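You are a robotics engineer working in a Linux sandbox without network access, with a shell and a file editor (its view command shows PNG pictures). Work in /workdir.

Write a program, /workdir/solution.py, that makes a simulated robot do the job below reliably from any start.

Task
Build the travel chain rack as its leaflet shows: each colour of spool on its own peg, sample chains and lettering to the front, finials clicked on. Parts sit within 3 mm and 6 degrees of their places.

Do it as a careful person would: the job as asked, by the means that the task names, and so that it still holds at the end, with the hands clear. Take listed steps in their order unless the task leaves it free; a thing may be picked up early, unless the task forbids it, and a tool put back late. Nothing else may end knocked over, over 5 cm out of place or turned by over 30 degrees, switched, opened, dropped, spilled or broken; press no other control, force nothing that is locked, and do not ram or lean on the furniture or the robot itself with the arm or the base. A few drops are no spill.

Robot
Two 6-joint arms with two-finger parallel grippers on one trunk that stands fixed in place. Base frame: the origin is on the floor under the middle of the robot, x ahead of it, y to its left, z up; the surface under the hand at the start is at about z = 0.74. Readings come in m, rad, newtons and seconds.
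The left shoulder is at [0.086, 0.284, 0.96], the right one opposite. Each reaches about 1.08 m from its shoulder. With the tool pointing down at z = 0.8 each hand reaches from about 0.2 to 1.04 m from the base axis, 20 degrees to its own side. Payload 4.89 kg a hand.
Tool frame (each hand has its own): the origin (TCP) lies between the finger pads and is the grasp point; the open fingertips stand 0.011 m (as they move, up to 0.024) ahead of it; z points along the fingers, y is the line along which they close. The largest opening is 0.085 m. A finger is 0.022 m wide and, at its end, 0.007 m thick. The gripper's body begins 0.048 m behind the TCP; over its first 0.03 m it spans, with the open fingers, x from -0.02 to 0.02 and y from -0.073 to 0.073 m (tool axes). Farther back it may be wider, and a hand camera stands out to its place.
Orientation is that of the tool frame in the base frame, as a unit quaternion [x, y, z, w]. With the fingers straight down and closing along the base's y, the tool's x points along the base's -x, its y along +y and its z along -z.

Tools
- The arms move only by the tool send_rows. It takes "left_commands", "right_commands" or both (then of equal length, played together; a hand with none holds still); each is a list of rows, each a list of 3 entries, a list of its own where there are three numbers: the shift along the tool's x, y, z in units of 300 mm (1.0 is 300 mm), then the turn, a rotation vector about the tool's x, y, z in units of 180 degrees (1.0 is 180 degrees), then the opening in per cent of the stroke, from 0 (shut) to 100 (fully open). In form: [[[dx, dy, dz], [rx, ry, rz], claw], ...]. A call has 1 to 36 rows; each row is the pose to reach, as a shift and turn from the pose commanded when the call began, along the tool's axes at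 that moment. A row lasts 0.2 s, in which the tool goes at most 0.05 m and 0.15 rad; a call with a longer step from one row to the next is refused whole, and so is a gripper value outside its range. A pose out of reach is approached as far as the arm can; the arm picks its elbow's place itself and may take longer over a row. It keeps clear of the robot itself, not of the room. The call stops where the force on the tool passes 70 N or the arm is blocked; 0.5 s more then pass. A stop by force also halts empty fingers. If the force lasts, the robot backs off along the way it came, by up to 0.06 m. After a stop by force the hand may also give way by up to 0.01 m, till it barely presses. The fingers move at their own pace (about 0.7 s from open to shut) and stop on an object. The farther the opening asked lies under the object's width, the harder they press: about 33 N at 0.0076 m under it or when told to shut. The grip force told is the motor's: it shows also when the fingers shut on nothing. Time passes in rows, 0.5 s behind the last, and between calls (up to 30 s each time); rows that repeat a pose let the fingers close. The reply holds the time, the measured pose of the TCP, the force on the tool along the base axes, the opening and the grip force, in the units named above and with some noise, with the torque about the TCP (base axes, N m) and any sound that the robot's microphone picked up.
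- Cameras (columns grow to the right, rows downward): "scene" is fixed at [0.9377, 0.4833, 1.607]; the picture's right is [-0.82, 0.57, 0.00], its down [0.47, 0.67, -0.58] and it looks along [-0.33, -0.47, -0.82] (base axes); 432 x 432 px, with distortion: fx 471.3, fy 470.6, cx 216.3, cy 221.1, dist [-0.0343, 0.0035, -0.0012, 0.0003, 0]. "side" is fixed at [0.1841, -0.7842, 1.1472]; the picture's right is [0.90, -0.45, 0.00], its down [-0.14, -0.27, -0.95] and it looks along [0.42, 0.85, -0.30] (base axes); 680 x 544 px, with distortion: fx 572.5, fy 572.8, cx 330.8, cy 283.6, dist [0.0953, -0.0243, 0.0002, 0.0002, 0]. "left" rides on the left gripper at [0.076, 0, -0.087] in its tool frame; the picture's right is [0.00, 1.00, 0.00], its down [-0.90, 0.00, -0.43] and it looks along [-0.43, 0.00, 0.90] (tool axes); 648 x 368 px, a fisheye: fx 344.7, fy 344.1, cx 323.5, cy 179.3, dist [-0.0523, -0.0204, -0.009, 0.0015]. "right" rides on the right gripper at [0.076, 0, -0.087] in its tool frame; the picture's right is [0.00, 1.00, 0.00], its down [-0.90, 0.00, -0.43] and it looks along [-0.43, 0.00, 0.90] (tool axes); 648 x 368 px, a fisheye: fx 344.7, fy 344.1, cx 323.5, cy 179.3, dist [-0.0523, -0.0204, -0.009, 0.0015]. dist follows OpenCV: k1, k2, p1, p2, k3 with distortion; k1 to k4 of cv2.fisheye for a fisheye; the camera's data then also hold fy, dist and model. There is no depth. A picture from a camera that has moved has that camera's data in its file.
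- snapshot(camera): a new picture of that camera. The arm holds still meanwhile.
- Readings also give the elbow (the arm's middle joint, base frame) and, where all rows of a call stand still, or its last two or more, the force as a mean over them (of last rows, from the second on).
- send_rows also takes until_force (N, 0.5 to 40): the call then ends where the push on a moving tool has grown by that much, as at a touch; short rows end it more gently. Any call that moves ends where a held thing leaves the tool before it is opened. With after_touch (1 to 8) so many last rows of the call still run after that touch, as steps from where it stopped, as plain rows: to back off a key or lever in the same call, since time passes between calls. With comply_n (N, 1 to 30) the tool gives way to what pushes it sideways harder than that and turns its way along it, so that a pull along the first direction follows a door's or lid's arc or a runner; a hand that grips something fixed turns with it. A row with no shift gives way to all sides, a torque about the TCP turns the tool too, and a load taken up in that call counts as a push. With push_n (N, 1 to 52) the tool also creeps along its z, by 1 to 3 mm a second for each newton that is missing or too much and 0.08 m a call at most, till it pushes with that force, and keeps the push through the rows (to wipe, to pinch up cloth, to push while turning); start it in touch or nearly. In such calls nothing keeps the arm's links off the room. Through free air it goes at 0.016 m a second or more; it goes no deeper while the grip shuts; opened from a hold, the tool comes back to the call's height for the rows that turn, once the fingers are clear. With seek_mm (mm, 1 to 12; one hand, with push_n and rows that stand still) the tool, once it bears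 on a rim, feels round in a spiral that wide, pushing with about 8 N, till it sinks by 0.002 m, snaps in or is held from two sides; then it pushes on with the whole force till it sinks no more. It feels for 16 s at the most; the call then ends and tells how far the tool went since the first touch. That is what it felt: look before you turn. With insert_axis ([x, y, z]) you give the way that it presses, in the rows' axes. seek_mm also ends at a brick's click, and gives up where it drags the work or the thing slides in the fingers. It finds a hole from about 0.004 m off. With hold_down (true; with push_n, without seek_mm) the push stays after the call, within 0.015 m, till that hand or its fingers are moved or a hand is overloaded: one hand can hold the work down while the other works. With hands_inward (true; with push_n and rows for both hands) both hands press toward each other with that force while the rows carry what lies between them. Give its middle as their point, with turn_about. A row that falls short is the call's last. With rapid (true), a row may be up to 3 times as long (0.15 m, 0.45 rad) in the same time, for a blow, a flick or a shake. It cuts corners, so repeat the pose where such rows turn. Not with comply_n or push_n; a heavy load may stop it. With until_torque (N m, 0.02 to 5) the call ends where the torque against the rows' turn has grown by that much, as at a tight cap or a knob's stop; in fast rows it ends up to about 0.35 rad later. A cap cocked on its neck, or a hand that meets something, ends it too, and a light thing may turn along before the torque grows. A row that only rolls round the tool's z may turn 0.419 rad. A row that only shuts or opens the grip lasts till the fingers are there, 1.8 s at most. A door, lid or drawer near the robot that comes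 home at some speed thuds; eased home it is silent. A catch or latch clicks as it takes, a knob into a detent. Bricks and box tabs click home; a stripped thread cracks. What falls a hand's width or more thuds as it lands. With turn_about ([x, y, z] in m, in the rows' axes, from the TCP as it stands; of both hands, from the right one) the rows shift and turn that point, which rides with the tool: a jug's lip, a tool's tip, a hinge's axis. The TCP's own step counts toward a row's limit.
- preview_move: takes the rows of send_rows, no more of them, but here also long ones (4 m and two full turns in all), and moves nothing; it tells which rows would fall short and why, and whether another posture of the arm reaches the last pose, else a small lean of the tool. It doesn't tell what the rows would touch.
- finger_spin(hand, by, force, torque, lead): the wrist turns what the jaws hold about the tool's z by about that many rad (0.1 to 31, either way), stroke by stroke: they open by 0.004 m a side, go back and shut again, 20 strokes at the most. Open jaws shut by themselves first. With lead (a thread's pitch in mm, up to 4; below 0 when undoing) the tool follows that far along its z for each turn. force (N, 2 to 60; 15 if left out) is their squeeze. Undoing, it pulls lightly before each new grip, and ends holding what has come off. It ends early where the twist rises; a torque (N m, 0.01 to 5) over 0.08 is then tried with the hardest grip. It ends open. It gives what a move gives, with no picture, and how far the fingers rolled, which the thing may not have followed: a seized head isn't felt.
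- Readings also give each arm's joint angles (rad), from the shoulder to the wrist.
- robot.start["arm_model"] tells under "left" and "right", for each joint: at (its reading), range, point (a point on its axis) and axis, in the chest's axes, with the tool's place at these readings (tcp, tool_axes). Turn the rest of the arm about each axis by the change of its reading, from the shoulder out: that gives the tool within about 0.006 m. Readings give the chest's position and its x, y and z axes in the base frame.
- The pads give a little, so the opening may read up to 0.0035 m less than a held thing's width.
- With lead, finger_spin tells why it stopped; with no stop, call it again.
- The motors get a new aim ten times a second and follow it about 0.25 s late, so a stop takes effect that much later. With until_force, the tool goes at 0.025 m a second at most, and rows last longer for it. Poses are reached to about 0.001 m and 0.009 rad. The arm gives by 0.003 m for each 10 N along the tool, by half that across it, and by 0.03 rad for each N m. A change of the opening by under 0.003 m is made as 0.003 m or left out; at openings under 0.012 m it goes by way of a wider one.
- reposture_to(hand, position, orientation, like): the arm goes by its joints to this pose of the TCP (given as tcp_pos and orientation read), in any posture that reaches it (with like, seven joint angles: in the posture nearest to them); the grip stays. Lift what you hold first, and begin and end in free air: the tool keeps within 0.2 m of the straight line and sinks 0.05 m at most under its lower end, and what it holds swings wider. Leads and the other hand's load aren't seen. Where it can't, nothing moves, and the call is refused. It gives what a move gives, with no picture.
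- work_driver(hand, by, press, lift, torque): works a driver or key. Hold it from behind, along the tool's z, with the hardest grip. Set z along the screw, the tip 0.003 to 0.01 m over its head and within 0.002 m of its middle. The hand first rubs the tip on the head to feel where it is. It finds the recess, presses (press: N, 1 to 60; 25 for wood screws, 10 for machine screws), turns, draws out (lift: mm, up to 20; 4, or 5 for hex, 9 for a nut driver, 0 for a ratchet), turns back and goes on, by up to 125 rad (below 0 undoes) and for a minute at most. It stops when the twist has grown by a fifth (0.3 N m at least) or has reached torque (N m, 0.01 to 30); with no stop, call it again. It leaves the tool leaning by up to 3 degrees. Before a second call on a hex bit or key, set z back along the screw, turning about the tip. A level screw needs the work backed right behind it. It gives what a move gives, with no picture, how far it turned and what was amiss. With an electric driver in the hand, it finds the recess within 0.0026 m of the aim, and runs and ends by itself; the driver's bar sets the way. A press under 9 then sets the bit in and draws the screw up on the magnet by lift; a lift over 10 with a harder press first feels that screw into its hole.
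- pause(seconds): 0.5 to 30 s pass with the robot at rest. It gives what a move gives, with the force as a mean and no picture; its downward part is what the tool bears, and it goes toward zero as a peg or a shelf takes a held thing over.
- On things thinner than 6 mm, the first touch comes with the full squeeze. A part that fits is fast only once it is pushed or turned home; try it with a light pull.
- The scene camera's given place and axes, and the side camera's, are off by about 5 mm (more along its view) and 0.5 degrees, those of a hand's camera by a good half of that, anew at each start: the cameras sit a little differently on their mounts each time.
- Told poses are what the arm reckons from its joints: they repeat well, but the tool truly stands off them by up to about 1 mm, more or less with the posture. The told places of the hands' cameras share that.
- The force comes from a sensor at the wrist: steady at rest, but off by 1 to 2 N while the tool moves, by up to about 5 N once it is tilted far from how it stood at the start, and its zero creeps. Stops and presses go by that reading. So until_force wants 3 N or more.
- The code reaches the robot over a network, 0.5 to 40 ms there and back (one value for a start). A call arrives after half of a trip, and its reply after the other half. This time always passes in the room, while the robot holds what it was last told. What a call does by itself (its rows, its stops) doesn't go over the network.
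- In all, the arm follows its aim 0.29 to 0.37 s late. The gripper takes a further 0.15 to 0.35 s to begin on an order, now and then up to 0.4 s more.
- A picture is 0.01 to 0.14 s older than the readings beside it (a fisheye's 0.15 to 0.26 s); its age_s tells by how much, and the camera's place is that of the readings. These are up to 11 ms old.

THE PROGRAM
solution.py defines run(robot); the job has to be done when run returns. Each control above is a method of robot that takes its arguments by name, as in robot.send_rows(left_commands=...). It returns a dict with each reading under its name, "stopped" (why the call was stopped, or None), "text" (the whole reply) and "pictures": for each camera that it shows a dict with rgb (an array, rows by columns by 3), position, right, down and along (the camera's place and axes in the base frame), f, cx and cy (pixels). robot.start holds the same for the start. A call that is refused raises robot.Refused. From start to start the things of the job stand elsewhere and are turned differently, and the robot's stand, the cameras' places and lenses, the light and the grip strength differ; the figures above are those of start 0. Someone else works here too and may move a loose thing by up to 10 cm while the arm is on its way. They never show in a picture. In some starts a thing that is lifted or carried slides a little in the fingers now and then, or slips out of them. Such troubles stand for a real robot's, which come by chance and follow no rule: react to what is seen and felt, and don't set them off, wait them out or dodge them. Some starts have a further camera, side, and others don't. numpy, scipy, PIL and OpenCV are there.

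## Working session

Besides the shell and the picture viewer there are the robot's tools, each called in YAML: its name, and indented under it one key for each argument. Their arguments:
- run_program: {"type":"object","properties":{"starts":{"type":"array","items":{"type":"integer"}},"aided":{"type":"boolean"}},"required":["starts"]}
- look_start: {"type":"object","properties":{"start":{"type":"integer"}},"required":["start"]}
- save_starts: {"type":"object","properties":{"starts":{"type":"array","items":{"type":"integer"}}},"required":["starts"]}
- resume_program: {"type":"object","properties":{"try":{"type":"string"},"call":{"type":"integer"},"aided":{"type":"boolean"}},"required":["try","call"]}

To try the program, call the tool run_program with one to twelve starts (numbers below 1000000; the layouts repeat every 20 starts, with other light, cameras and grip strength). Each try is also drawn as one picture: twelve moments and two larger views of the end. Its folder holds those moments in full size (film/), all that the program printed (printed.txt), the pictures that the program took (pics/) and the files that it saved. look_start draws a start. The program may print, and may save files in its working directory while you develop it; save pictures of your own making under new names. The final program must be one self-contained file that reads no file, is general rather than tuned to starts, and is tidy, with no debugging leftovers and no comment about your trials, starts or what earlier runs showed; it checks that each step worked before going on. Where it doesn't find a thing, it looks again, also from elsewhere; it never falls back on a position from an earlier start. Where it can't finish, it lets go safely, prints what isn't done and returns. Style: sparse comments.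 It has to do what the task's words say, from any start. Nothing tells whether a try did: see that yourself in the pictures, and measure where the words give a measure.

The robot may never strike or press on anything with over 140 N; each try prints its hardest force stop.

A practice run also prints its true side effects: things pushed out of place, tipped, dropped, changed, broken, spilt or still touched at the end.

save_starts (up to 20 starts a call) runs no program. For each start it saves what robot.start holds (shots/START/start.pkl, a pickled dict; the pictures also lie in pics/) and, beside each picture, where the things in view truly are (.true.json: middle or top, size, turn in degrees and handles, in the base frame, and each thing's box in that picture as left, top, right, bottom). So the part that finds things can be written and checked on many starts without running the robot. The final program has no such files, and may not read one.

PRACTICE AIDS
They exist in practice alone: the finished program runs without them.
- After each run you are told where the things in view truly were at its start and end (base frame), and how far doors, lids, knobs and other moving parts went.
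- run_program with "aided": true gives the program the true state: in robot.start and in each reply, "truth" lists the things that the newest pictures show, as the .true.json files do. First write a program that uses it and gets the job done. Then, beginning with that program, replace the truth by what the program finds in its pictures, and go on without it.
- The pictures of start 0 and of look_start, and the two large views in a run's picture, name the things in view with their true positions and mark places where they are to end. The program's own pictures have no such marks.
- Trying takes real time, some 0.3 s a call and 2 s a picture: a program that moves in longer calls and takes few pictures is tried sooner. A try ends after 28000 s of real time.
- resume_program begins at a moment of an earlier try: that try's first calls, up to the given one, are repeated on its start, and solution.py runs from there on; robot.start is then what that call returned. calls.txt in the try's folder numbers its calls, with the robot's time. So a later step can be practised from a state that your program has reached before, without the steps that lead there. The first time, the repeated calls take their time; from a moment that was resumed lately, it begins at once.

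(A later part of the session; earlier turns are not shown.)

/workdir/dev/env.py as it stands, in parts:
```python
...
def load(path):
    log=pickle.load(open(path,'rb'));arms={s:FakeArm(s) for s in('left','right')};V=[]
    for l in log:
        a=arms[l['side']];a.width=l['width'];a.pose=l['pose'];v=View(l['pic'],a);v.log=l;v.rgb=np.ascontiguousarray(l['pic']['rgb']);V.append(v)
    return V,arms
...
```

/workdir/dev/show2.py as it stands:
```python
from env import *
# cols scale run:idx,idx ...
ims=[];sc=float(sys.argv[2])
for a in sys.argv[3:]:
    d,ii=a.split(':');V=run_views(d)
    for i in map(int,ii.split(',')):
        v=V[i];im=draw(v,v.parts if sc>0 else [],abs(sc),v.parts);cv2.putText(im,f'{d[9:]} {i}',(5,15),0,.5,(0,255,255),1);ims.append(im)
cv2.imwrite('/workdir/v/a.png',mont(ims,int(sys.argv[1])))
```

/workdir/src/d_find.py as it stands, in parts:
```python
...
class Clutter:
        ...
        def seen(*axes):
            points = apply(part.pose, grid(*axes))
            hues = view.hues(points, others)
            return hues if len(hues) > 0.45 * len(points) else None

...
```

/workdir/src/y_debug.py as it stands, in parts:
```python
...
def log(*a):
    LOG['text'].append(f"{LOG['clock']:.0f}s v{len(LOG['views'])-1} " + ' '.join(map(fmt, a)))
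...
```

run_program:
  starts: [120,122,125,126,130,131,133,134,135,137]
  aided: true

```text
start 120: the program ran to its end; ended at 930 s after 444 calls; force stops 0; side effects: none; picture: runs/015_start120/film.png
truly, at the start (base frame, m): travel rack base middle [0.679, 0.048, 0.75], turned -89.0 degrees; stepped plywood cheek middle [0.738, 0.274, 0.849], turned -91.0 degrees; stepped plywood cheek middle [0.737, 0.214, 0.849], turned -91.0 degrees; peg shelf middle [0.56, -0.231, 0.758], turned -81.0 degrees; velvet sample bar middle [0.697, -0.224, 0.766], turned -88.0 degrees; peg shelf middle [0.639, -0.212, 0.758], turned -88.0 degrees; velvet sample bar middle [0.801, -0.198, 0.766], turned -103.0 degrees; red painted spool middle [0.564, 0.073, 0.762], turned 104.0 degrees; blue painted spool middle [0.456, 0.239, 0.762], turned -38.0 degrees; yellow painted spool middle [0.505, -0.01, 0.762], turned 97.0 degrees; green painted spool middle [0.446, 0.183, 0.762], turned 64.0 degrees; black painted spool middle [0.499, 0.091, 0.762], turned 109.0 degrees; pink painted spool middle [0.563, -0.051, 0.762], turned 78.0 degrees; white painted spool middle [0.446, 0.29, 0.762], turned 106.0 degrees; purple painted spool middle [0.525, 0.154, 0.762], turned 102.0 degrees; grooved top rail middle [0.418, -0.009, 0.747], turned -103.0 degrees
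truly, at the end (base frame, m): travel rack base middle [0.68, 0.048, 0.75], turned -89.0 degrees; stepped plywood cheek middle [0.678, 0.138, 0.851], turned -89.0 degrees; stepped plywood cheek middle [0.682, -0.042, 0.851], turned -89.0 degrees; peg shelf middle [0.649, 0.047, 0.819], turned -89.0 degrees; velvet sample bar middle [0.684, 0.048, 0.844], turned -89.0 degrees; peg shelf middle [0.715, 0.048, 0.864], turned -89.0 degrees; velvet sample bar middle [0.619, 0.046, 0.799], turned -89.0 degrees; red painted spool middle [0.648, 0.107, 0.833], turned 114.0 degrees; blue painted spool middle [0.649, 0.067, 0.833], turned 43.0 degrees; yellow painted spool middle [0.649, 0.027, 0.833], turned 97.0 degrees; green painted spool middle [0.649, -0.013, 0.833], turned 124.0 degrees; black painted spool middle [0.714, 0.108, 0.878], turned 175.0 degrees; pink painted spool middle [0.715, 0.068, 0.878], turned 54.0 degrees; white painted spool middle [0.715, 0.027, 0.878], turned 77.0 degrees; purple painted spool middle [0.716, -0.011, 0.878], turned 39.0 degrees; grooved top rail middle [0.746, 0.049, 0.938], turned -89.0 degrees
DROP purple spool; trying again
the purple spool has been moved; trying again
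DROP blue spool; trying again
DROP finial; trying again
DROP finial; trying again
DROP sign; trying again

start 122: the program ran to its end; ended at 1459 s after 633 calls; force stops 0; side effects: rack finial1 on the floor; picture: runs/015_start122/film.png
truly, at the start (base frame, m): travel rack base middle [0.739, 0.005, 0.75], turned 78.0 degrees; stepped plywood cheek middle [0.779, 0.253, 0.849], turned -95.0 degrees; stepped plywood cheek middle [0.773, 0.193, 0.849], turned -95.0 degrees; peg shelf middle [0.479, -0.024, 0.758], turned 77.0 degrees; velvet sample bar middle [0.8, -0.245, 0.766], turned -90.0 degrees; peg shelf middle [0.597, -0.295, 0.758], turned -55.0 degrees; velvet sample bar middle [0.95, -0.247, 0.766], turned 129.0 degrees; red painted spool middle [0.594, 0.033, 0.762], turned 91.0 degrees; blue painted spool middle [0.533, 0.221, 0.762], turned 99.0 degrees; yellow painted spool middle [0.587, -0.148, 0.762], turned 86.0 degrees; green painted spool middle [0.615, 0.197, 0.762], turned 88.0 degrees; black painted spool middle [0.573, 0.129, 0.762], turned 103.0 degrees; pink painted spool middle [0.594, -0.042, 0.762], turned 114.0 degrees; white painted spool middle [0.525, 0.328, 0.762], turned 95.0 degrees; purple painted spool middle [0.607, 0.077, 0.762], turned 90.0 degrees; grooved top rail middle [0.737, -0.282, 0.747], turned 88.0 degrees
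truly, at the end (base frame, m): travel rack base middle [0.739, 0.005, 0.75], turned 78.0 degrees; stepped plywood cheek middle [0.719, -0.083, 0.851], turned 78.0 degrees; stepped plywood cheek middle [0.758, 0.093, 0.851], turned 78.0 degrees; peg shelf middle [0.769, -0.001, 0.819], turned 77.0 degrees; velvet sample bar middle [0.735, 0.006, 0.844], turned 77.0 degrees; peg shelf middle [0.705, 0.012, 0.864], turned -102.0 degrees; velvet sample bar middle [0.798, -0.008, 0.799], turned 77.0 degrees; red painted spool middle [0.755, -0.059, 0.833], turned 106.0 degrees; blue painted spool middle [0.765, -0.02, 0.833], turned 55.0 degrees; yellow painted spool middle [0.774, 0.018, 0.833], turned 55.0 degrees; green painted spool middle [0.782, 0.057, 0.833], turned 136.0 degrees; black painted spool middle [0.692, -0.046, 0.878], turned 129.0 degrees; pink painted spool middle [0.701, -0.007, 0.878], turned 101.0 degrees; white painted spool middle [0.709, 0.032, 0.878], turned 23.0 degrees; purple painted spool middle [0.718, 0.072, 0.878], turned -80.0 degrees; grooved top rail middle [0.675, 0.019, 0.938], turned 77.0 degrees
DROP cheek; trying again
DROP purple spool; trying again
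DROP bar; trying again
DROP finial; trying again
DROP finial; trying again
the finial does not go onto its seat; trying again
the finial is not to be seen; trying again
the finial is not to be seen; trying again
the finial is not to be seen; trying again
the finial is not to be seen; trying again
stopping: the finial takes too many tries
not done: finial
not done: sign

start 125: the program ran to its end; ended at 1374 s after 653 calls; force stops 0; side effects: none; picture: runs/015_start125/film.png
truly, at the start (base frame, m): travel rack base middle [0.731, 0.01, 0.75], turned -78.0 degrees; stepped plywood cheek middle [0.772, 0.262, 0.849], turned -89.0 degrees; stepped plywood cheek middle [0.773, 0.202, 0.849], turned -89.0 degrees; peg shelf middle [0.414, -0.129, 0.758], turned 90.0 degrees; velvet sample bar middle [0.755, -0.25, 0.766], turned 95.0 degrees; peg shelf middle [0.594, -0.262, 0.758], turned -81.0 degrees; velvet sample bar middle [0.832, -0.24, 0.766], turned -94.0 degrees; red painted spool middle [0.519, 0.04, 0.762], turned -52.0 degrees; blue painted spool middle [0.466, 0.215, 0.762], turned 69.0 degrees; yellow painted spool middle [0.575, 0.027, 0.762], turned 84.0 degrees; green painted spool middle [0.592, 0.26, 0.762], turned 59.0 degrees; black painted spool middle [0.478, 0.109, 0.762], turned 119.0 degrees; pink painted spool middle [0.547, -0.1, 0.762], turned -161.0 degrees; white painted spool middle [0.538, 0.289, 0.762], turned 94.0 degrees; purple painted spool middle [0.533, 0.143, 0.762], turned -36.0 degrees; grooved top rail middle [0.666, -0.312, 0.747], turned 93.0 degrees
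truly, at the end (base frame, m): travel rack base middle [0.731, 0.01, 0.75], turned -78.0 degrees; stepped plywood cheek middle [0.75, -0.077, 0.851], turned -78.0 degrees; stepped plywood cheek middle [0.713, 0.098, 0.851], turned -78.0 degrees; peg shelf middle [0.766, 0.017, 0.864], turned 102.0 degrees; velvet sample bar middle [0.671, -0.002, 0.799], turned -78.0 degrees; peg shelf middle [0.701, 0.004, 0.819], turned -78.0 degrees; velvet sample bar middle [0.736, 0.011, 0.844], turned -78.0 degrees; red painted spool middle [0.689, 0.062, 0.833], turned -10.0 degrees; blue painted spool middle [0.697, 0.024, 0.833], turned 141.0 degrees; yellow painted spool middle [0.705, -0.015, 0.833], turned 169.0 degrees; green painted spool middle [0.714, -0.055, 0.833], turned 125.0 degrees; black painted spool middle [0.753, 0.076, 0.878], turned -161.0 degrees; pink painted spool middle [0.762, 0.037, 0.878], turned -179.0 degrees; white painted spool middle [0.771, -0.002, 0.878], turned 19.0 degrees; purple painted spool middle [0.779, -0.041, 0.878], turned -70.0 degrees; grooved top rail middle [0.796, 0.024, 0.938], turned 102.0 degrees
DROP black spool; trying again
the yellow spool slipped out; trying again
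DROP rail; trying again
DROP finial; trying again
the finial slipped out; trying again
the finial does not go onto its seat; trying again
the finial does not go onto its seat; trying again
the finial does not go onto its seat; trying again
the finial does not go onto its seat; trying again
stopping: the finial takes too many tries
not done: finial
not done: sign

start 126: the program ran to its end; ended at 1194 s after 404 calls; force stops 0; side effects: none; picture: runs/015_start126/film.png
truly, at the start (base frame, m): travel rack base middle [0.649, -0.064, 0.75], turned -8.0 degrees; stepped plywood cheek middle [0.689, 0.186, 0.849], turned -88.0 degrees; stepped plywood cheek middle [0.692, 0.126, 0.849], turned -88.0 degrees; peg shelf middle [0.36, -0.173, 0.758], turned -19.0 degrees; velvet sample bar middle [0.698, -0.307, 0.766], turned -99.0 degrees; peg shelf middle [0.528, -0.383, 0.758], turned -84.0 degrees; velvet sample bar middle [0.879, -0.343, 0.766], turned -130.0 degrees; red painted spool middle [0.537, 0.085, 0.762], turned 134.0 degrees; blue painted spool middle [0.504, 0.216, 0.762], turned 89.0 degrees; yellow painted spool middle [0.548, -0.221, 0.762], turned 99.0 degrees; green painted spool middle [0.465, 0.144, 0.762], turned 153.0 degrees; black painted spool middle [0.432, -0.001, 0.762], turned 115.0 degrees; pink painted spool middle [0.452, -0.076, 0.762], turned 99.0 degrees; white painted spool middle [0.588, 0.32, 0.762], turned 51.0 degrees; purple painted spool middle [0.475, 0.085, 0.762], turned 117.0 degrees; grooved top rail middle [0.625, -0.288, 0.747], turned -92.0 degrees
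truly, at the end (base frame, m): travel rack base middle [0.65, -0.062, 0.75], turned -7.0 degrees; stepped plywood cheek middle [0.561, -0.051, 0.851], turned -7.0 degrees; stepped plywood cheek middle [0.726, -0.018, 0.774], turned -97.0 degrees; peg shelf middle [0.36, -0.173, 0.758], turned -19.0 degrees; velvet sample bar middle [0.698, -0.307, 0.766], turned -99.0 degrees; peg shelf middle [0.528, -0.383, 0.758], turned -84.0 degrees; velvet sample bar middle [0.879, -0.343, 0.766], turned -130.0 degrees; red painted spool middle [0.537, 0.085, 0.762], turned 134.0 degrees; blue painted spool middle [0.504, 0.216, 0.762], turned 89.0 degrees; yellow painted spool middle [0.548, -0.221, 0.762], turned 99.0 degrees; green painted spool middle [0.465, 0.144, 0.762], turned 153.0 degrees; black painted spool middle [0.432, -0.001, 0.762], turned 115.0 degrees; pink painted spool middle [0.452, -0.076, 0.762], turned 99.0 degrees; white painted spool middle [0.588, 0.32, 0.762], turned 51.0 degrees; purple painted spool middle [0.475, 0.085, 0.762], turned 117.0 degrees; grooved top rail middle [0.625, -0.288, 0.747], turned -92.0 degrees
the cheek does not go onto its seat; trying again
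DROP cheek; trying again
the cheek is not to be seen; trying again
the cheek is not to be seen; trying again
the cheek is not to be seen; trying again
the cheek is not to be seen; trying again
the cheek is not to be seen; trying again
stopping: the cheek takes too many tries
not done: cheek
not done: shelf
not done: shelf
not done: black spool
not done: pink spool
not done: white spool
not done: purple spool
not done: red spool
not done: blue spool
not done: yellow spool
not done: green spool
not done: bar
not done: bar
not done: rail
not done: finial
not done: finial
not done: sign

start 130: the program ran to its end; ended at 868 s after 376 calls; force stops 0; side effects: none; picture: runs/015_start130/film.png
truly, at the start (base frame, m): travel rack base middle [0.637, 0.106, 0.75], turned -82.0 degrees; stepped plywood cheek middle [0.689, 0.345, 0.849], turned -83.0 degrees; stepped plywood cheek middle [0.697, 0.285, 0.849], turned -83.0 degrees; peg shelf middle [0.381, -0.139, 0.758], turned 132.0 degrees; velvet sample bar middle [0.673, -0.199, 0.766], turned -91.0 degrees; peg shelf middle [0.566, -0.192, 0.758], turned -85.0 degrees; velvet sample bar middle [0.776, -0.11, 0.766], turned 88.0 degrees; red painted spool middle [0.48, 0.118, 0.762], turned 102.0 degrees; blue painted spool middle [0.403, 0.313, 0.762], turned 97.0 degrees; yellow painted spool middle [0.442, 0.016, 0.762], turned 70.0 degrees; green painted spool middle [0.418, 0.242, 0.762], turned 105.0 degrees; black painted spool middle [0.518, 0.296, 0.762], turned 100.0 degrees; pink painted spool middle [0.501, 0.003, 0.762], turned 62.0 degrees; white painted spool middle [0.456, 0.331, 0.762], turned -59.0 degrees; purple painted spool middle [0.453, 0.188, 0.762], turned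 -144.0 degrees; grooved top rail middle [0.626, -0.149, 0.747], turned -88.0 degrees
truly, at the end (base frame, m): travel rack base middle [0.637, 0.106, 0.75], turned -82.0 degrees; stepped plywood cheek middle [0.624, 0.195, 0.851], turned -81.0 degrees; stepped plywood cheek middle [0.65, 0.017, 0.851], turned -82.0 degrees; peg shelf middle [0.606, 0.102, 0.819], turned 98.0 degrees; velvet sample bar middle [0.641, 0.107, 0.844], turned -82.0 degrees; peg shelf middle [0.671, 0.111, 0.864], turned -82.0 degrees; velvet sample bar middle [0.576, 0.097, 0.799], turned -82.0 degrees; red painted spool middle [0.598, 0.161, 0.833], turned 120.0 degrees; blue painted spool middle [0.603, 0.122, 0.833], turned 150.0 degrees; yellow painted spool middle [0.61, 0.082, 0.833], turned 1.0 degrees; green painted spool middle [0.615, 0.042, 0.833], turned 160.0 degrees; black painted spool middle [0.661, 0.17, 0.878], turned -150.0 degrees; pink painted spool middle [0.668, 0.13, 0.878], turned 41.0 degrees; white painted spool middle [0.673, 0.091, 0.878], turned -112.0 degrees; purple painted spool middle [0.679, 0.051, 0.878], turned 179.0 degrees; grooved top rail middle [0.702, 0.115, 0.938], turned -82.0 degrees
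the black spool slipped out; trying again
DROP yellow spool; trying again
DROP rail; trying again
DROP sign; trying again
there is no way to take and place the sign; trying again
there is no way to take and place the sign; trying again
there is no way to take and place the sign; trying again
there is no way to take and place the sign; trying again
there is no way to take and place the sign; trying again
there is no way to take and place the sign; trying again
there is no way to take and place the sign; trying again
stopping: the sign takes too many tries
not done: sign

start 131: the program ran to its end; ended at 859 s after 372 calls; force stops 0; side effects: none; picture: runs/015_start131/film.png
truly, at the start (base frame, m): travel rack base middle [0.737, 0.12, 0.75], turned -112.0 degrees; stepped plywood cheek middle [0.76, 0.355, 0.849], turned -89.0 degrees; stepped plywood cheek middle [0.761, 0.295, 0.849], turned -89.0 degrees; peg shelf middle [0.365, -0.114, 0.758], turned -79.0 degrees; velvet sample bar middle [0.766, -0.145, 0.766], turned -86.0 degrees; peg shelf middle [0.58, -0.147, 0.758], turned -99.0 degrees; velvet sample bar middle [0.834, -0.152, 0.766], turned -88.0 degrees; red painted spool middle [0.568, 0.129, 0.762], turned 67.0 degrees; blue painted spool middle [0.491, 0.301, 0.762], turned 69.0 degrees; yellow painted spool middle [0.499, 0.099, 0.762], turned 58.0 degrees; green painted spool middle [0.506, 0.185, 0.762], turned 83.0 degrees; black painted spool middle [0.563, 0.274, 0.762], turned 62.0 degrees; pink painted spool middle [0.545, 0.027, 0.762], turned 3.0 degrees; white painted spool middle [0.476, 0.38, 0.762], turned -158.0 degrees; purple painted spool middle [0.583, 0.217, 0.762], turned -18.0 degrees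; grooved top rail middle [0.674, -0.189, 0.747], turned -100.0 degrees
truly, at the end (base frame, m): travel rack base middle [0.737, 0.12, 0.75], turned -112.0 degrees; stepped plywood cheek middle [0.772, 0.203, 0.851], turned -112.0 degrees; stepped plywood cheek middle [0.704, 0.036, 0.851], turned -112.0 degrees; peg shelf middle [0.709, 0.131, 0.819], turned 68.0 degrees; velvet sample bar middle [0.681, 0.142, 0.799], turned -112.0 degrees; peg shelf middle [0.771, 0.106, 0.864], turned 68.0 degrees; velvet sample bar middle [0.742, 0.117, 0.844], turned -112.0 degrees; red painted spool middle [0.732, 0.186, 0.833], turned 60.0 degrees; blue painted spool middle [0.716, 0.149, 0.833], turned 1.0 degrees; yellow painted spool middle [0.702, 0.111, 0.833], turned 7.0 degrees; green painted spool middle [0.686, 0.075, 0.833], turned 31.0 degrees; black painted spool middle [0.793, 0.162, 0.878], turned 76.0 degrees; pink painted spool middle [0.778, 0.125, 0.878], turned 70.0 degrees; white painted spool middle [0.763, 0.089, 0.878], turned -131.0 degrees; purple painted spool middle [0.748, 0.051, 0.878], turned -105.0 degrees; grooved top rail middle [0.799, 0.095, 0.938], turned 68.0 degrees
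DROP cheek; trying again
DROP finial; trying again
DROP sign; trying again
the finial is not on its seat; trying again
the fingers missed the sign; trying again
there is no way to take and place the sign; trying again
there is no way to take and place the sign; trying again
there is no way to take and place the sign; trying again
there is no way to take and place the sign; trying again
there is no way to take and place the sign; trying again
there is no way to take and place the sign; trying again
there is no way to take and place the sign; trying again
stopping: the sign takes too many tries
not done: sign

start 133: the program ran to its end; ended at 1055 s after 443 calls; force stops 0; side effects: none; picture: runs/015_start133/film.png
truly, at the start (base frame, m): travel rack base middle [0.718, -0.059, 0.75], turned -90.0 degrees; stepped plywood cheek middle [0.764, 0.194, 0.849], turned -100.0 degrees; stepped plywood cheek middle [0.754, 0.135, 0.849], turned -100.0 degrees; peg shelf middle [0.52, -0.268, 0.758], turned 88.0 degrees; velvet sample bar middle [0.903, -0.401, 0.766], turned 14.0 degrees; peg shelf middle [0.686, -0.306, 0.758], turned -89.0 degrees; velvet sample bar middle [0.902, -0.336, 0.766], turned -3.0 degrees; red painted spool middle [0.554, -0.056, 0.762], turned -103.0 degrees; blue painted spool middle [0.501, 0.149, 0.762], turned 120.0 degrees; yellow painted spool middle [0.595, -0.222, 0.762], turned -168.0 degrees; green painted spool middle [0.587, 0.18, 0.762], turned 96.0 degrees; black painted spool middle [0.544, 0.053, 0.762], turned 89.0 degrees; pink painted spool middle [0.565, -0.121, 0.762], turned -86.0 degrees; white painted spool middle [0.598, 0.266, 0.762], turned 94.0 degrees; purple painted spool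 middle [0.601, 0.048, 0.762], turned 58.0 degrees; grooved top rail middle [0.738, -0.295, 0.747], turned -90.0 degrees
truly, at the end (base frame, m): travel rack base middle [0.718, -0.059, 0.75], turned -90.0 degrees; stepped plywood cheek middle [0.717, 0.03, 0.851], turned -90.0 degrees; stepped plywood cheek middle [0.718, -0.149, 0.851], turned -90.0 degrees; peg shelf middle [0.687, -0.06, 0.819], turned 90.0 degrees; velvet sample bar middle [0.657, -0.059, 0.799], turned -90.0 degrees; peg shelf middle [0.753, -0.059, 0.864], turned 90.0 degrees; velvet sample bar middle [0.721, -0.06, 0.844], turned -90.0 degrees; red painted spool middle [0.687, 0.0, 0.833], turned -132.0 degrees; blue painted spool middle [0.688, -0.039, 0.833], turned 22.0 degrees; yellow painted spool middle [0.688, -0.08, 0.833], turned 167.0 degrees; green painted spool middle [0.687, -0.12, 0.833], turned 113.0 degrees; black painted spool middle [0.753, 0.0, 0.878], turned 100.0 degrees; pink painted spool middle [0.754, -0.04, 0.878], turned -42.0 degrees; white painted spool middle [0.753, -0.08, 0.878], turned 84.0 degrees; purple painted spool middle [0.754, -0.119, 0.878], turned -16.0 degrees; grooved top rail middle [0.783, -0.059, 0.938], turned -89.0 degrees
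the bar does not go onto its seat; trying again
DROP bar; trying again
DROP finial; trying again
DROP finial; trying again
the finial slipped out; trying again
the finial is not on its seat; trying again
there is no way to take and place the finial; trying again
there is no way to take and place the finial; trying again
there is no way to take and place the finial; trying again
there is no way to take and place the finial; trying again
there is no way to take and place the finial; trying again
there is no way to take and place the finial; trying again
stopping: the finial takes too many tries
not done: finial
not done: sign

start 134: the program ran to its end; ended at 885 s after 405 calls; force stops 0; side effects: none; picture: runs/015_start134/film.png
truly, at the start (base frame, m): travel rack base middle [0.803, 0.028, 0.75], turned 1.0 degrees; stepped plywood cheek middle [0.822, 0.256, 0.849], turned -83.0 degrees; stepped plywood cheek middle [0.83, 0.197, 0.849], turned -83.0 degrees; peg shelf middle [0.637, -0.225, 0.758], turned -85.0 degrees; velvet sample bar middle [0.733, -0.214, 0.766], turned -106.0 degrees; peg shelf middle [0.489, -0.07, 0.758], turned 90.0 degrees; velvet sample bar middle [0.902, -0.204, 0.766], turned -98.0 degrees; red painted spool middle [0.603, 0.025, 0.762], turned 103.0 degrees; blue painted spool middle [0.777, 0.328, 0.762], turned 58.0 degrees; yellow painted spool middle [0.614, -0.041, 0.762], turned 110.0 degrees; green painted spool middle [0.56, 0.163, 0.762], turned 40.0 degrees; black painted spool middle [0.648, 0.2, 0.762], turned 176.0 degrees; pink painted spool middle [0.651, 0.024, 0.762], turned 86.0 degrees; white painted spool middle [0.638, 0.299, 0.762], turned 65.0 degrees; purple painted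 spool middle [0.595, 0.111, 0.762], turned 92.0 degrees; grooved top rail middle [0.832, -0.212, 0.747], turned -85.0 degrees
truly, at the end (base frame, m): travel rack base middle [0.803, 0.028, 0.75], turned 1.0 degrees; stepped plywood cheek middle [0.713, 0.026, 0.851], turned 1.0 degrees; stepped plywood cheek middle [0.893, 0.031, 0.851], turned 1.0 degrees; peg shelf middle [0.804, -0.003, 0.819], turned 2.0 degrees; velvet sample bar middle [0.804, 0.033, 0.844], turned 2.0 degrees; peg shelf middle [0.802, 0.064, 0.864], turned 2.0 degrees; velvet sample bar middle [0.804, -0.033, 0.799], turned 2.0 degrees; red painted spool middle [0.744, -0.004, 0.833], turned 44.0 degrees; blue painted spool middle [0.784, -0.003, 0.833], turned 24.0 degrees; yellow painted spool middle [0.824, -0.002, 0.833], turned 172.0 degrees; green painted spool middle [0.863, -0.001, 0.833], turned 12.0 degrees; black painted spool middle [0.742, 0.062, 0.878], turned 117.0 degrees; pink painted spool middle [0.783, 0.064, 0.878], turned 73.0 degrees; white painted spool middle [0.823, 0.065, 0.878], turned 54.0 degrees; purple painted spool middle [0.862, 0.066, 0.878], turned 130.0 degrees; grooved top rail middle [0.802, 0.094, 0.938], turned -179.0 degrees
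DROP shelf; trying again
the shelf has been moved; trying again
DROP bar; trying again
DROP finial; trying again
DROP sign; trying again

start 135: the program ran to its end; ended at 1142 s after 487 calls; force stops 0; side effects: none; picture: runs/015_start135/film.png
truly, at the start (base frame, m): travel rack base middle [0.799, -0.1, 0.75], turned -93.0 degrees; stepped plywood cheek middle [0.838, 0.159, 0.849], turned -89.0 degrees; stepped plywood cheek middle [0.839, 0.099, 0.849], turned -89.0 degrees; peg shelf middle [0.622, -0.388, 0.758], turned 116.0 degrees; velvet sample bar middle [0.837, -0.44, 0.766], turned -87.0 degrees; peg shelf middle [0.727, -0.361, 0.758], turned -90.0 degrees; velvet sample bar middle [1.037, -0.394, 0.766], turned 16.0 degrees; red painted spool middle [0.605, -0.062, 0.762], turned 66.0 degrees; blue painted spool middle [0.586, 0.107, 0.762], turned 90.0 degrees; yellow painted spool middle [0.598, -0.184, 0.762], turned 96.0 degrees; green painted spool middle [0.66, 0.132, 0.762], turned 67.0 degrees; black painted spool middle [0.67, 0.064, 0.762], turned 89.0 degrees; pink painted spool middle [0.654, -0.108, 0.762], turned 86.0 degrees; white painted spool middle [0.571, 0.21, 0.762], turned 76.0 degrees; purple painted spool middle [0.59, -0.123, 0.762], turned -97.0 degrees; grooved top rail middle [0.793, -0.386, 0.747], turned -88.0 degrees
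truly, at the end (base frame, m): travel rack base middle [0.799, -0.1, 0.75], turned -93.0 degrees; stepped plywood cheek middle [0.804, -0.004, 0.851], turned -93.0 degrees; stepped plywood cheek middle [0.793, -0.19, 0.851], turned -93.0 degrees; peg shelf middle [0.767, -0.093, 0.826], turned -93.0 degrees; velvet sample bar middle [0.837, -0.44, 0.766], turned -87.0 degrees; peg shelf middle [0.834, -0.103, 0.871], turned 87.0 degrees; velvet sample bar middle [1.037, -0.394, 0.766], turned 16.0 degrees; red painted spool middle [0.605, -0.062, 0.762], turned 66.0 degrees; blue painted spool middle [0.586, 0.107, 0.762], turned 90.0 degrees; yellow painted spool middle [0.598, -0.184, 0.762], turned 96.0 degrees; green painted spool middle [0.66, 0.132, 0.762], turned 67.0 degrees; black painted spool middle [0.521, 0.0, 0.762], turned 81.0 degrees; pink painted spool middle [0.654, -0.108, 0.762], turned 86.0 degrees; white painted spool middle [0.571, 0.21, 0.762], turned 76.0 degrees; purple painted spool middle [0.59, -0.123, 0.762], turned -97.0 degrees; grooved top rail middle [0.793, -0.386, 0.747], turned -88.0 degrees
DROP shelf; trying again
the rack has been moved; trying again
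the shelf slipped out; trying again
the rack has been moved; trying again
the rack has been moved; trying again
the rack has been moved; trying again
the rack has been moved; trying again
the rack has been moved; trying again
the black spool slipped out; trying again
the rack has been moved; trying again
the rack has been moved; trying again
stopping: the spool takes too many tries
not done: black spool
not done: pink spool
not done: white spool
not done: purple spool
not done: red spool
not done: blue spool
not done: yellow spool
not done: green spool
not done: bar
not done: bar
not done: rail
not done: finial
not done: finial
not done: sign

start 137: the program ran to its end; ended at 864 s after 389 calls; force stops 0; side effects: none; picture: runs/015_start137/film.png
truly, at the start (base frame, m): travel rack base middle [0.654, -0.094, 0.75], turned -97.0 degrees; stepped plywood cheek middle [0.656, 0.129, 0.849], turned -92.0 degrees; stepped plywood cheek middle [0.654, 0.069, 0.849], turned -92.0 degrees; peg shelf middle [0.402, -0.393, 0.758], turned -24.0 degrees; velvet sample bar middle [0.7, -0.356, 0.766], turned -102.0 degrees; peg shelf middle [0.565, -0.381, 0.758], turned -94.0 degrees; velvet sample bar middle [0.768, -0.345, 0.766], turned -90.0 degrees; red painted spool middle [0.496, -0.078, 0.762], turned 96.0 degrees; blue painted spool middle [0.441, 0.171, 0.762], turned 110.0 degrees; yellow painted spool middle [0.433, -0.162, 0.762], turned 95.0 degrees; green painted spool middle [0.407, 0.032, 0.762], turned 69.0 degrees; black painted spool middle [0.46, 0.036, 0.762], turned 71.0 degrees; pink painted spool middle [0.505, -0.194, 0.762], turned 106.0 degrees; white painted spool middle [0.447, 0.227, 0.762], turned 62.0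 degrees; purple painted spool middle [0.443, -0.04, 0.762], turned -63.0 degrees; grooved top rail middle [0.642, -0.361, 0.747], turned -90.0 degrees
truly, at the end (base frame, m): travel rack base middle [0.654, -0.095, 0.75], turned -97.0 degrees; stepped plywood cheek middle [0.666, -0.006, 0.851], turned -97.0 degrees; stepped plywood cheek middle [0.643, -0.184, 0.851], turned -97.0 degrees; peg shelf middle [0.624, -0.091, 0.819], turned -97.0 degrees; velvet sample bar middle [0.658, -0.095, 0.844], turned -97.0 degrees; peg shelf middle [0.69, -0.1, 0.864], turned 83.0 degrees; velvet sample bar middle [0.594, -0.087, 0.799], turned -97.0 degrees; red painted spool middle [0.632, -0.031, 0.833], turned 61.0 degrees; blue painted spool middle [0.626, -0.071, 0.833], turned 14.0 degrees; yellow painted spool middle [0.622, -0.111, 0.833], turned 26.0 degrees; green painted spool middle [0.617, -0.151, 0.833], turned 60.0 degrees; black painted spool middle [0.697, -0.04, 0.878], turned 63.0 degrees; pink painted spool middle [0.693, -0.08, 0.878], turned 144.0 degrees; white painted spool middle [0.688, -0.119, 0.878], turned 30.0 degrees; purple painted spool middle [0.682, -0.159, 0.878], turned -161.0 degrees; grooved top rail middle [0.72, -0.103, 0.938], turned -97.0 degrees
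DROP bar; trying again
DROP rail; trying again
DROP finial; trying again
```

```bash
cd /workdir && export OMP_NUM_THREADS=1 && cat > dev/lg.sh <<'E'
# lg.sh run from_view to_view [grep -v pattern]
awk -v a=$2 -v b=$3 '{n=substr($2,2)+0} n>=a&&n<=b' /workdir/runs/$1/log.txt | grep -vE "${4:-   move}" | sed -e 's/-\?0\.00/0/g' -e "s/{'until_force': \([0-9]*\)}/uf\1/" -e "s/{'stopped': 'stopped in //" -e 's/   move [0-9]*//' | cut -d' ' -f2- | cut -c1-${5:-170}
E
sh dev/lg.sh 015_start135 12 32 '   move|front|stock|confirm base 1'; cat > dev/tr.py <<'E'
import pickle,sys
# tr.py run word [from to]: true poses as they change
L=pickle.load(open(f'/workdir/runs/{sys.argv[1]}/log.pkl','rb'));seen=set()
for i,l in enumerate(L):
    for t in l['truth'] or []:
        if isinstance(t,dict) and sys.argv[2] in t['name']:
            k=(*[round(x*1e3) for x in t['centre']],t['yaw'],t.get('tilt'))
            if k not in seen and (len(sys.argv)<4 or int(sys.argv[3])<=i<=int(sys.argv[4])): print(f'v{i}',k,end='; ')
            seen.add(k)
print()
E
python dev/tr.py 015_start135 cheek
```

```text
v12 == plan cheek to (90, 0, 8) cost 1.48 right [0 -5.0 75.0] (c0.5 lean 10 open 32 drop 0 roll 25 str 792) (c0.0 lean 10 open 16 drop 0 roll 11 str 619)
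v13 confirm cheek 1 0.85 [0.85 -0.49 0 0 0 -0.16]
v13 == SLIDE cheek 17.64
v14 in hand 0.54 [-2.4 0.14 0.01 -0.03 0 0.10] 0.85 [3.0 0.08 17.0 -0.07 -0.27 0.30] 10.40
v15 in hand 0.84 [-0.03 0.01 0.01 -0.02 0 0.06] 0.79 [0.32 0.01 -0.37 -0.02 -0.37 0.06] 10.40
v15 inserted [0 0 0] -0.19 [-0.22 -0.18 -0.19] [-1.1 -0.16 3.4]
v16 confirm cheek 1 0.91 [0.25 -0.29 0 0 0 0.22]
v16 == plan cheek to (-90, 0, 8) cost 0.92 left [0 10.0 88.0] (c0.0 lean 10 open 32 drop 0 roll -11 str 687) (c0.0 lean 10 open 16 drop 0 roll -18 str 727)
v17 confirm cheek 1 0.88 [0.54 -0.22 0 0 0 -0.14]
v18 in hand 0.83 [-0.54 -0.04 -0.03 0.05 0 -0.13] 0.82 [0.22 -0.02 -1.3 0.07 -0.23 -0.13] 10.40
v18 confirm base 2 0.92 [0.27 0.79 0 0 0 0.21]
v19 in hand 0.74 [-0.01 0 -0.03 0.02 0 -0.01] 0.82 [1.1 0.03 -1.5 0.04 -1.1 0.01] 10.40
v19 confirm base 2 0.94 [-0.43 0.30 0 0 0 -0.08]
v19 inserted [0 0 0] -0.15 [0.27 -0.14 -0.15] [-1.8 -0.11 4.5]
v20 confirm cheek 1 0.87 [0.16 -0.46 0 0 0 -0.09]
v20 == plan shelf to (0, -31, 61) cost 0.86 right [-20.0 0 12.8] (c0.0 lean 0 open 56 drop 0 roll 55 str 442) (c0.1 lean 0 open 40 drop 0 roll -74 str 665)
v21 confirm shelf 1 0.94 [0.20 -0.17 0 0 0 0]
v22 in hand 0.83 [0.54 0.02 -0.01 -0.04 0 -0.04] 0.84 [0.44 0.01 -0.44 -0.03 -0.55 -0.02] 33.90
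v22 confirm base 3 0.95 [-0.09 -0.69 0 0 0 0.37]
v22 confirm cheek 1 0.89 [0.02 0.05 0 0 0 -0.01]
v22 confirm cheek 1 0.95 [0.01 -0.05 0 0 0 -0.02]
v23 in hand 0.83 [-0.05 -0.01 -0.02 -0.04 0 0.02] 0.84 [-0.06 0 -0.42 -0.04 -0.41 0.01] 33.90
v23 confirm base 3 0.88 [0.23 -0.07 0 0 0 -0.40]
v23 confirm cheek 1 0 [0 0 0 0 0 0]
v23 confirm cheek 1 0.83 [0 -0.04 0 0 0 0.01]
v23 inserted [0 0 0] -0.07 [0.04 -0.20 -0.07] [-1.0 0.44 4.6]
v24 confirm shelf 1 0.92 [-0.48 0.17 0 0 0 0.21]
v24 == plan shelf to (0, 35, 106) cost 0.93 right [-20.0 0 12.8] (c0.1 lean 0 open 56 drop 0 roll -98 str 556) (c0.1 lean 0 open 40 drop 0 roll -75 str 732)
v25 confirm shelf 1 0.96 [0.25 0.49 0 0 0 0.38]
v25 == DROP shelf 5 [41.6 104.0 120.6]
v25 TROUBLE DROP shelf
v29 confirm bar 1 0.89 [0.39 -0.13 0 0 0 -0.15]
v29 confirm rail 1 0.91 [-0.19 0.34 0 0 0 -0.09]
v29 confirm yellow spool 1 0.96 [-0.16 -0.10 0 0 0 0]
v29 confirm pink spool 1 0.93 [-0.62 0.03 0 0 0 0]
v29 refind shelf [(0.6, '[754.3 -317.0 758.1]', 0)]
v29 hunted [(0.6, '[754.3 -317.0 758.1]', 0), (0.85, '[753.9 -317.2 768.2]', 6), (0.84, '[754.0 -317.2 768.1]', 6), (0.84, '[753.9 -317.2 768.2]', 6)]
v29 == plan shelf to (0, 35, 106) cost 1.18 right [20.0 0 15.3] (c0.3 lean 6 open 56 drop 0 roll 88 str 589) (c0.1 lean 0 open 40 drop 0 roll -75 str 733)
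v30 confirm shelf 1 0.92 [-0.61 0.11 0.06 0 0 -0.03]
v31 in hand 0.84 [0.33 0.09 -0.09 0.13 0 0.10] 0.87 [0.58 0.11 -0.80 0.14 0.02 0.13] 33.90
v31 confirm base 4 0.57 [-0.55 1.2 0 0 0 -0.39]
v31 confirm cheek 1 0.74 [-0.58 -0.76 0 0 0 -0.10]
v31 confirm cheek 1 0.91 [0.14 -0.04 0 0 0 0.05]
v32 in hand 0.81 [0.06 -0.06 -0.03 0.01 0 0.01] 0.88 [0.16 -0.05 0.64 -0.02 1.4 0.01] 33.90
v32 confirm base 4 0.49 [0.30 -0.19 0 0 0 -0.03]
v32 TROUBLE the rack has been moved
v0 (838, 159, 849, -89.0, 0); v0 (839, 99, 849, -89.0, 0); v14 (794, -190, 881, -94.0, 1); v15 (793, -190, 869, -93.0, 1); v16 (793, -190, 851, -93.0, 0); v18 (804, -10, 898, -94.0, 1); v19 (804, -10, 868, -94.0, 1); v20 (804, -10, 851, -94.0, 0); v31 (804, -4, 851, -93.0, 4); v33 (804, -5, 851, -93.0, 4); 
```

```bash
cd /workdir && export OMP_NUM_THREADS=1 && python dev/tr.py 015_start135 shelf 20 50; sh dev/lg.sh 015_start135 24 31 'confirm|hunted|refind|in hand' 150; sh dev/lg.sh 015_start135 32 48 '   move|in hand|confirm [a-z]* spool' 130;  python dev/show2.py 2 1 015_start135:24,31,34,37
```

```text
v22 (769, -99, 888, -93.0, 0); v23 (768, -99, 838, -93.0, 0); v24 (768, -99, 819, -93.0, 0); v26 (768, -98, 819, -93.0, 0); v26 (754, -317, 769, -91.0, 6); v31 (767, -94, 826, -93.0, 4); v31 (833, -103, 982, 86.0, 1); v32 (834, -102, 881, 86.0, 2); v33 (480, 40, 790, 90.0, 2); v34 (481, 40, 758, 90.0, 0); v43 (492, 28, 758, 96.0, 0); v48 (832, -102, 983, 87.0, 0); v49 (834, -103, 883, 87.0, 0); v50 (767, -93, 826, -93.0, 4); v50 (834, -103, 871, 87.0, 4); 
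v24 == plan shelf to (0, 35, 106) cost 0.93 right [-20.0 0 12.8] (c0.1 lean 0 open 56 drop 0 roll -98 str 556) (c0.1 lean 0 open 40 drop 0 roll -75 st
v24  r 14 [726.0 -381.1 809.2] err [-0.59 -0.16 -0.83] F [0.60 -0.32 0.67] w 56.00  
v25  r 2 [725.8 -380.7 765.0] err [-0.43 -0.01 -0.03] F [0.30 -0.20 0.60] w 56.00 uf6 
v25  r 1 [725.8 -380.8 765.0] err [-0.30 -0.11 -0.02] F [0.41 0.07 0.88] w 33.90  
v25  r 2 [726.1 -381.0 787.0] err [0.30 -0.20 0] F [0.40 -0.30 -0.10] w 33.90  
v25  r 8 [767.7 -277.0 907.6] err [-0.61 0.58 -0.40] F [0.70 -0.30 0.30] w 40  
v25 == DROP shelf 5 [41.6 104.0 120.6]
v25  r 1 [767.7 -276.9 907.6] err [-0.61 0.68 -0.40] F [0.58 -0.41 0.60] w 0  
v25 TROUBLE DROP shelf
v25  r 22 [722.9 -282.1 978.8] err [-0.50 0.04 -0.17] F [0.13 -0.41 0.08] w 0  
v26  r 17 [807.4 -244.1 965.9] err [-0.36 -0.14 -0.13] F [0.35 -0.15 0.42] w 0  
v27  r 10 [713.2 -337.4 975.5] err [-0.24 0.10 0.22] F [0.95 0.20 0.73] w 0  
v28  r 16 [769.0 -328.5 978.5] err [0.12 -0.50 -0.47] F [0.65 -0.13 0.46] w 0  
v29 == plan shelf to (0, 35, 106) cost 1.18 right [20.0 0 15.3] (c0.3 lean 6 open 56 drop 0 roll 88 str 589) (c0.1 lean 0 open 40 drop 0 roll -75 str 
v29  r 34 [754.0 -298.3 824.6] err [0.46 -0.13 0.17] F [0.93 -0.43 0.72] w 56.00  
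v30  r 2 [753.8 -298.6 779.7] err [-0.06 0.19 0.27] F [0.30 0 0.30] w 56.00 uf6 
v30  r 1 [753.7 -298.6 779.6] err [-0.14 0.13 0.09] F [0.21 -0.35 0.57] w 33.90  
v30  r 2 [753.4 -298.6 801.2] err [-0.30 0 -0.40] F [1.2 -0.20 0.20] w 33.90  
v30  r 32 [831.4 -122.1 991.4] err [-0.23 0.44 -0.28] F [0.93 -0.35 -0.16] w 33.90  
v31  r 7 [832.8 -121.7 891.6] err [0.27 0.03 0.01] F [0.62 -0.39 1.7] w 33.90 uf5 
v32 confirm base 4 0.49 [0.30 -0.19 0 0 0 -0.03]
v32 TROUBLE the rack has been moved
v37 confirm base 4 0.53 [-0.18 -1.1 0 0 0 0.28]
v41 refind shelf [(0.91, '[480.5 39.9 758.2]', 0), (0.13, '[345.3 301.4 757.0]', 90), (0.1, '[720.6 39.7 757.0]', 90)]
v41 == plan shelf to (0, 35, 106) cost 0.86 right [20.0 0 12.8] (c0.0 lean 0 open 56 drop 0 roll -57 str 496) (c0.1 lean 0 open 40
v42 confirm shelf 1 0.93 [-0.19 0 0 0 0 -0.05]
v42 TROUBLE the shelf slipped out
v46 refind shelf [(0.92, '[491.4 28.0 758.2]', 0), (0.15, '[386.0 -45.7 751.6]', 120), (0.14, '[385.9 -35.4 751.6]', 120)]
v46 == plan shelf to (0, 35, 106) cost 0.87 right [20.0 0 12.8] (c0.0 lean 0 open 56 drop 0 roll -64 str 497) (c0.1 lean 0 open 40
v47 confirm shelf 1 0.96 [-0.07 0.12 0 0 0 -0.06]
v48 confirm base 4 0.63 [-0.01 1.0 0 0 0 -0.25]
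v48 confirm cheek 1 0.82 [-0.17 -0.27 0 0 0 -0.02]
v48 confirm cheek 1 0.89 [0.11 -0.04 0 0 0 -0.02]
```

View /workdir/v/a.png

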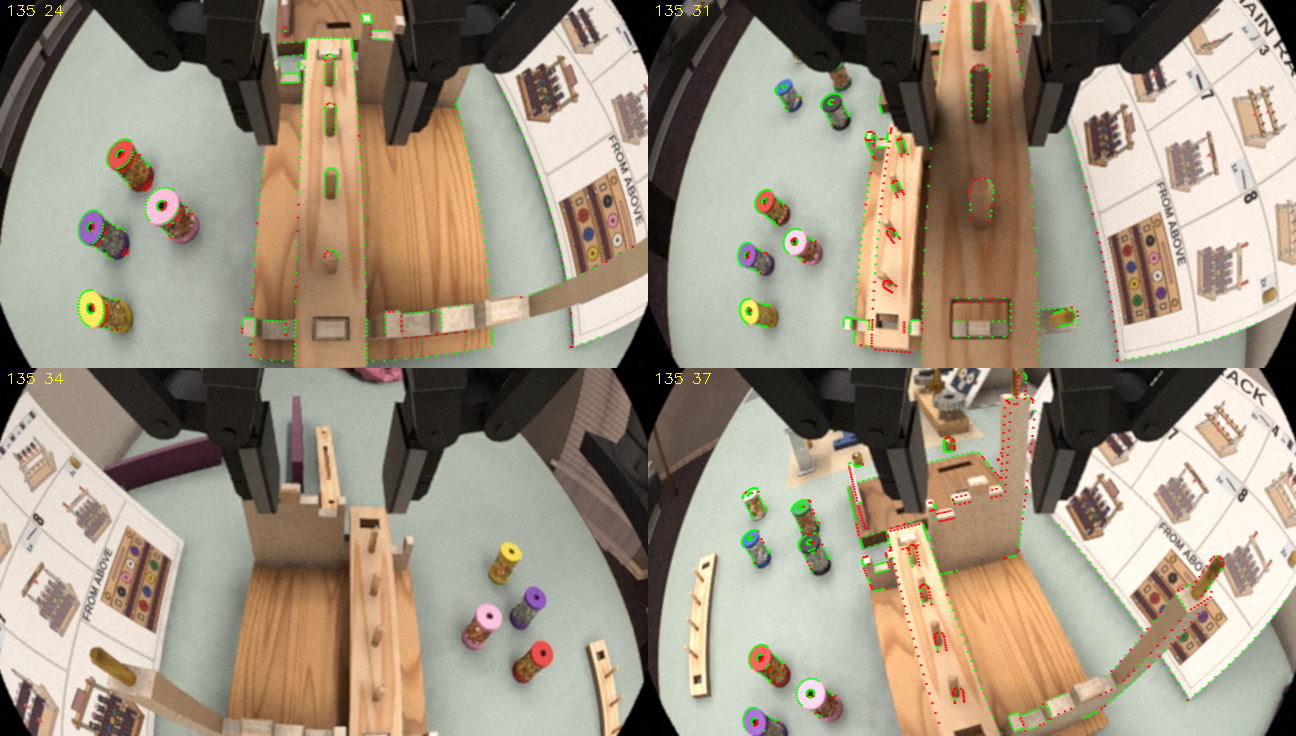

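```bash
cd /workdir && export OMP_NUM_THREADS=1 && sh dev/lg.sh 015_start126 13 36 '   move|confirm [a-z]* spool|confirm base 1|confirm (bar|rail|fin|sign|stand|shelf)' 150 | awk '/inserted/{printf "%s,%s:%s ",$3,$4,$6;next}1'; python dev/tr.py 015_start126 cheek;  python dev/show2.py 2 1 015_start126:26,27,28,29
```

```text
v13 confirm cheek 1 0.88 [0.52 -0.02 0 0 0 0.06]
v13 == SLIDE cheek 14.00
v14 in hand 0.63 [1.5 0.05 0.01 -0.03 0 0.22] 0.79 [2.0 0.03 7.7 -0.02 -0.12 0.16] 10.50
v15 in hand 0.64 [0.16 -0.01 -0.02 -0.04 0 0.04] 0.70 [0.62 -0.04 7.6 0 -0.03 -0.08] 10.50
[0,0:13.52 [-1.2,0:13.62 [1.2,0:14.22 [-2.4,0:13.62 [2.4,0:13.92 [0,-1.2:13.52 [0,1.2:13.62 [-1.2,-1.2:13.52 [-1.2,1.2:13.62 [1.2,-1.2:13.72 [1.2,1.2:13.42 [-2.4,-1.2:13.62 [-2.4,1.2:13.82 [2.4,-1.2:13.82 [2.4,1.2:14.02 [-3.6,0:13.42 [3.6,0:14.32 [-3.6,-1.2:13.32 [-3.6,1.2:14.12 [3.6,-1.2:14.82 v15 TROUBLE the cheek does not go onto its seat
v16 in hand 0.60 [-0.26 -0.05 -0.05 0.01 0 -0.15] 0.82 [0.67 -0.06 13.1 0.05 -0.30 -0.29] 10.50
v20 refind cheek [(0.66, '[401.4 361.4 842.8]', 0), (0.18, '[603.7 626.8 745.0]', 90), (0.17, '[561.6 392.9 745.0]', 90)]
v20 hunted [(0.66, '[401.4 361.4 842.8]', 0), (0.62, '[401.4 361.4 842.1]', 0), (0.62, '[401.4 361.4 842.1]', 0), (0.62, '[401.4 361.4 842.1]', 0)]
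v20 refind white spool [(0.45, '[589.0 319.7 761.5]', 0), (0.1, '[448.0 114.5 761.5]', 0), (0.0, '[441.1 158.8 761.5]', 0)]
v20 hunted [(0.34, '[589.0 319.7 761.5]', 0), (0.37, '[589.2 319.8 762.5]', 3), (0.35, '[588.9 319.8 763.0]', 3), (0.34, '[589.6 319.9 761.8]', 2)]
v24 refind cheek [(0.2, '[557.7 394.1 745.0]', 90), (0.16, '[548.3 441.3 745.0]', 90), (0.15, '[618.7 454.6 745.0]', 90)]
v24 hunted [(0.74, '[401.3 361.5 842.3]', 0), (0.74, '[401.3 361.5 842.3]', 0), (0.73, '[401.3 361.5 842.1]', 0), (0.73, '[401.3 361.5 842.1]', 0)]
v24 refind white spool [(0.42, '[589.3 319.5 761.5]', 0), (0.16, '[479.9 483.2 761.5]', 0), (0.13, '[452.6 113.5 761.5]', 0)]
v24 hunted [(0.32, '[589.3 319.5 761.5]', 0), (0.3, '[588.4 319.9 761.8]', 1), (0.29, '[588.7 319.8 761.9]', 2), (0.29, '[588.3 320.0 761.8]', 1)]
v24 == plan cheek to (-90, 0, 8) cost 0.76 left [0 10.0 65.0] (c0.1 lean 10 open 32 drop 0 roll -83 str 246) (c0.1 lean 10 open 16 drop 0 roll -117 st
v25 confirm cheek 1 0.84 [0.18 0.08 0 0 0 0.08]
v26 in hand 0.79 [-0.64 -0.03 -0.09 0 0 -0.01] 0.87 [0.29 -0.05 -1.0 0 0.01 -0.02] 10.50
v27 in hand 0.77 [0.02 -0.02 -0.07 0 0 -0.01] 0.87 [0.92 -0.03 -0.89 -0.01 0.08 0] 10.50
[0,0:-0.25 v28 confirm cheek 1 0.83 [0.16 -0.94 0 0 0 0.24]
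v28 == plan cheek to (90, 0, 8) cost 0.60 right [0 10.0 65.0] (c0.0 lean 10 open 32 drop 0 roll 30 str 704) (c0.0 lean 10 open 16 drop 0 roll -68 str 
v29 confirm cheek 1 0.85 [0.34 -0.43 0 0 0 -0.03]
v29 == DROP cheek 1 [11.3 -52.2 28.9]
v29 TROUBLE DROP cheek
v33 refind cheek [(0.28, '[760.1 420.0 745.0]', 90), (0.14, '[586.3 352.5 745.0]', 90), (0.12, '[552.8 394.7 842.8]', 0)]
v33 hunted [(0.17, '[841.3 261.8 886.9]', 65), (0.15, '[843.2 262.5 885.3]', 68), (0.14, '[842.8 262.1 882.4]', 74), (0.13, '[839.0 268.6 885.6]', 65)
v33 refind white spool [(0.54, '[587.9 320.5 761.5]', 0)]
v33 hunted [(0.4, '[587.9 320.5 761.5]', 0), (0.39, '[587.7 320.6 761.5]', 1), (0.38, '[587.8 320.0 761.8]', 0), (0.38, '[587.5 321.2 761.0]', 1)]
v0 (689, 186, 849, -88.0, 0); v0 (692, 126, 849, -88.0, 0); v14 (739, -76, 885, -8.0, 0); v15 (739, -76, 862, -8.0, 0); v16 (400, 364, 866, 0.0, 0); v17 (401, 362, 843, 0.0, 0); v26 (560, -52, 899, -8.0, 0); v27 (560, -51, 869, -7.0, 0); v28 (561, -51, 851, -7.0, 0); v30 (726, -18, 774, -97.0, 76); 
```

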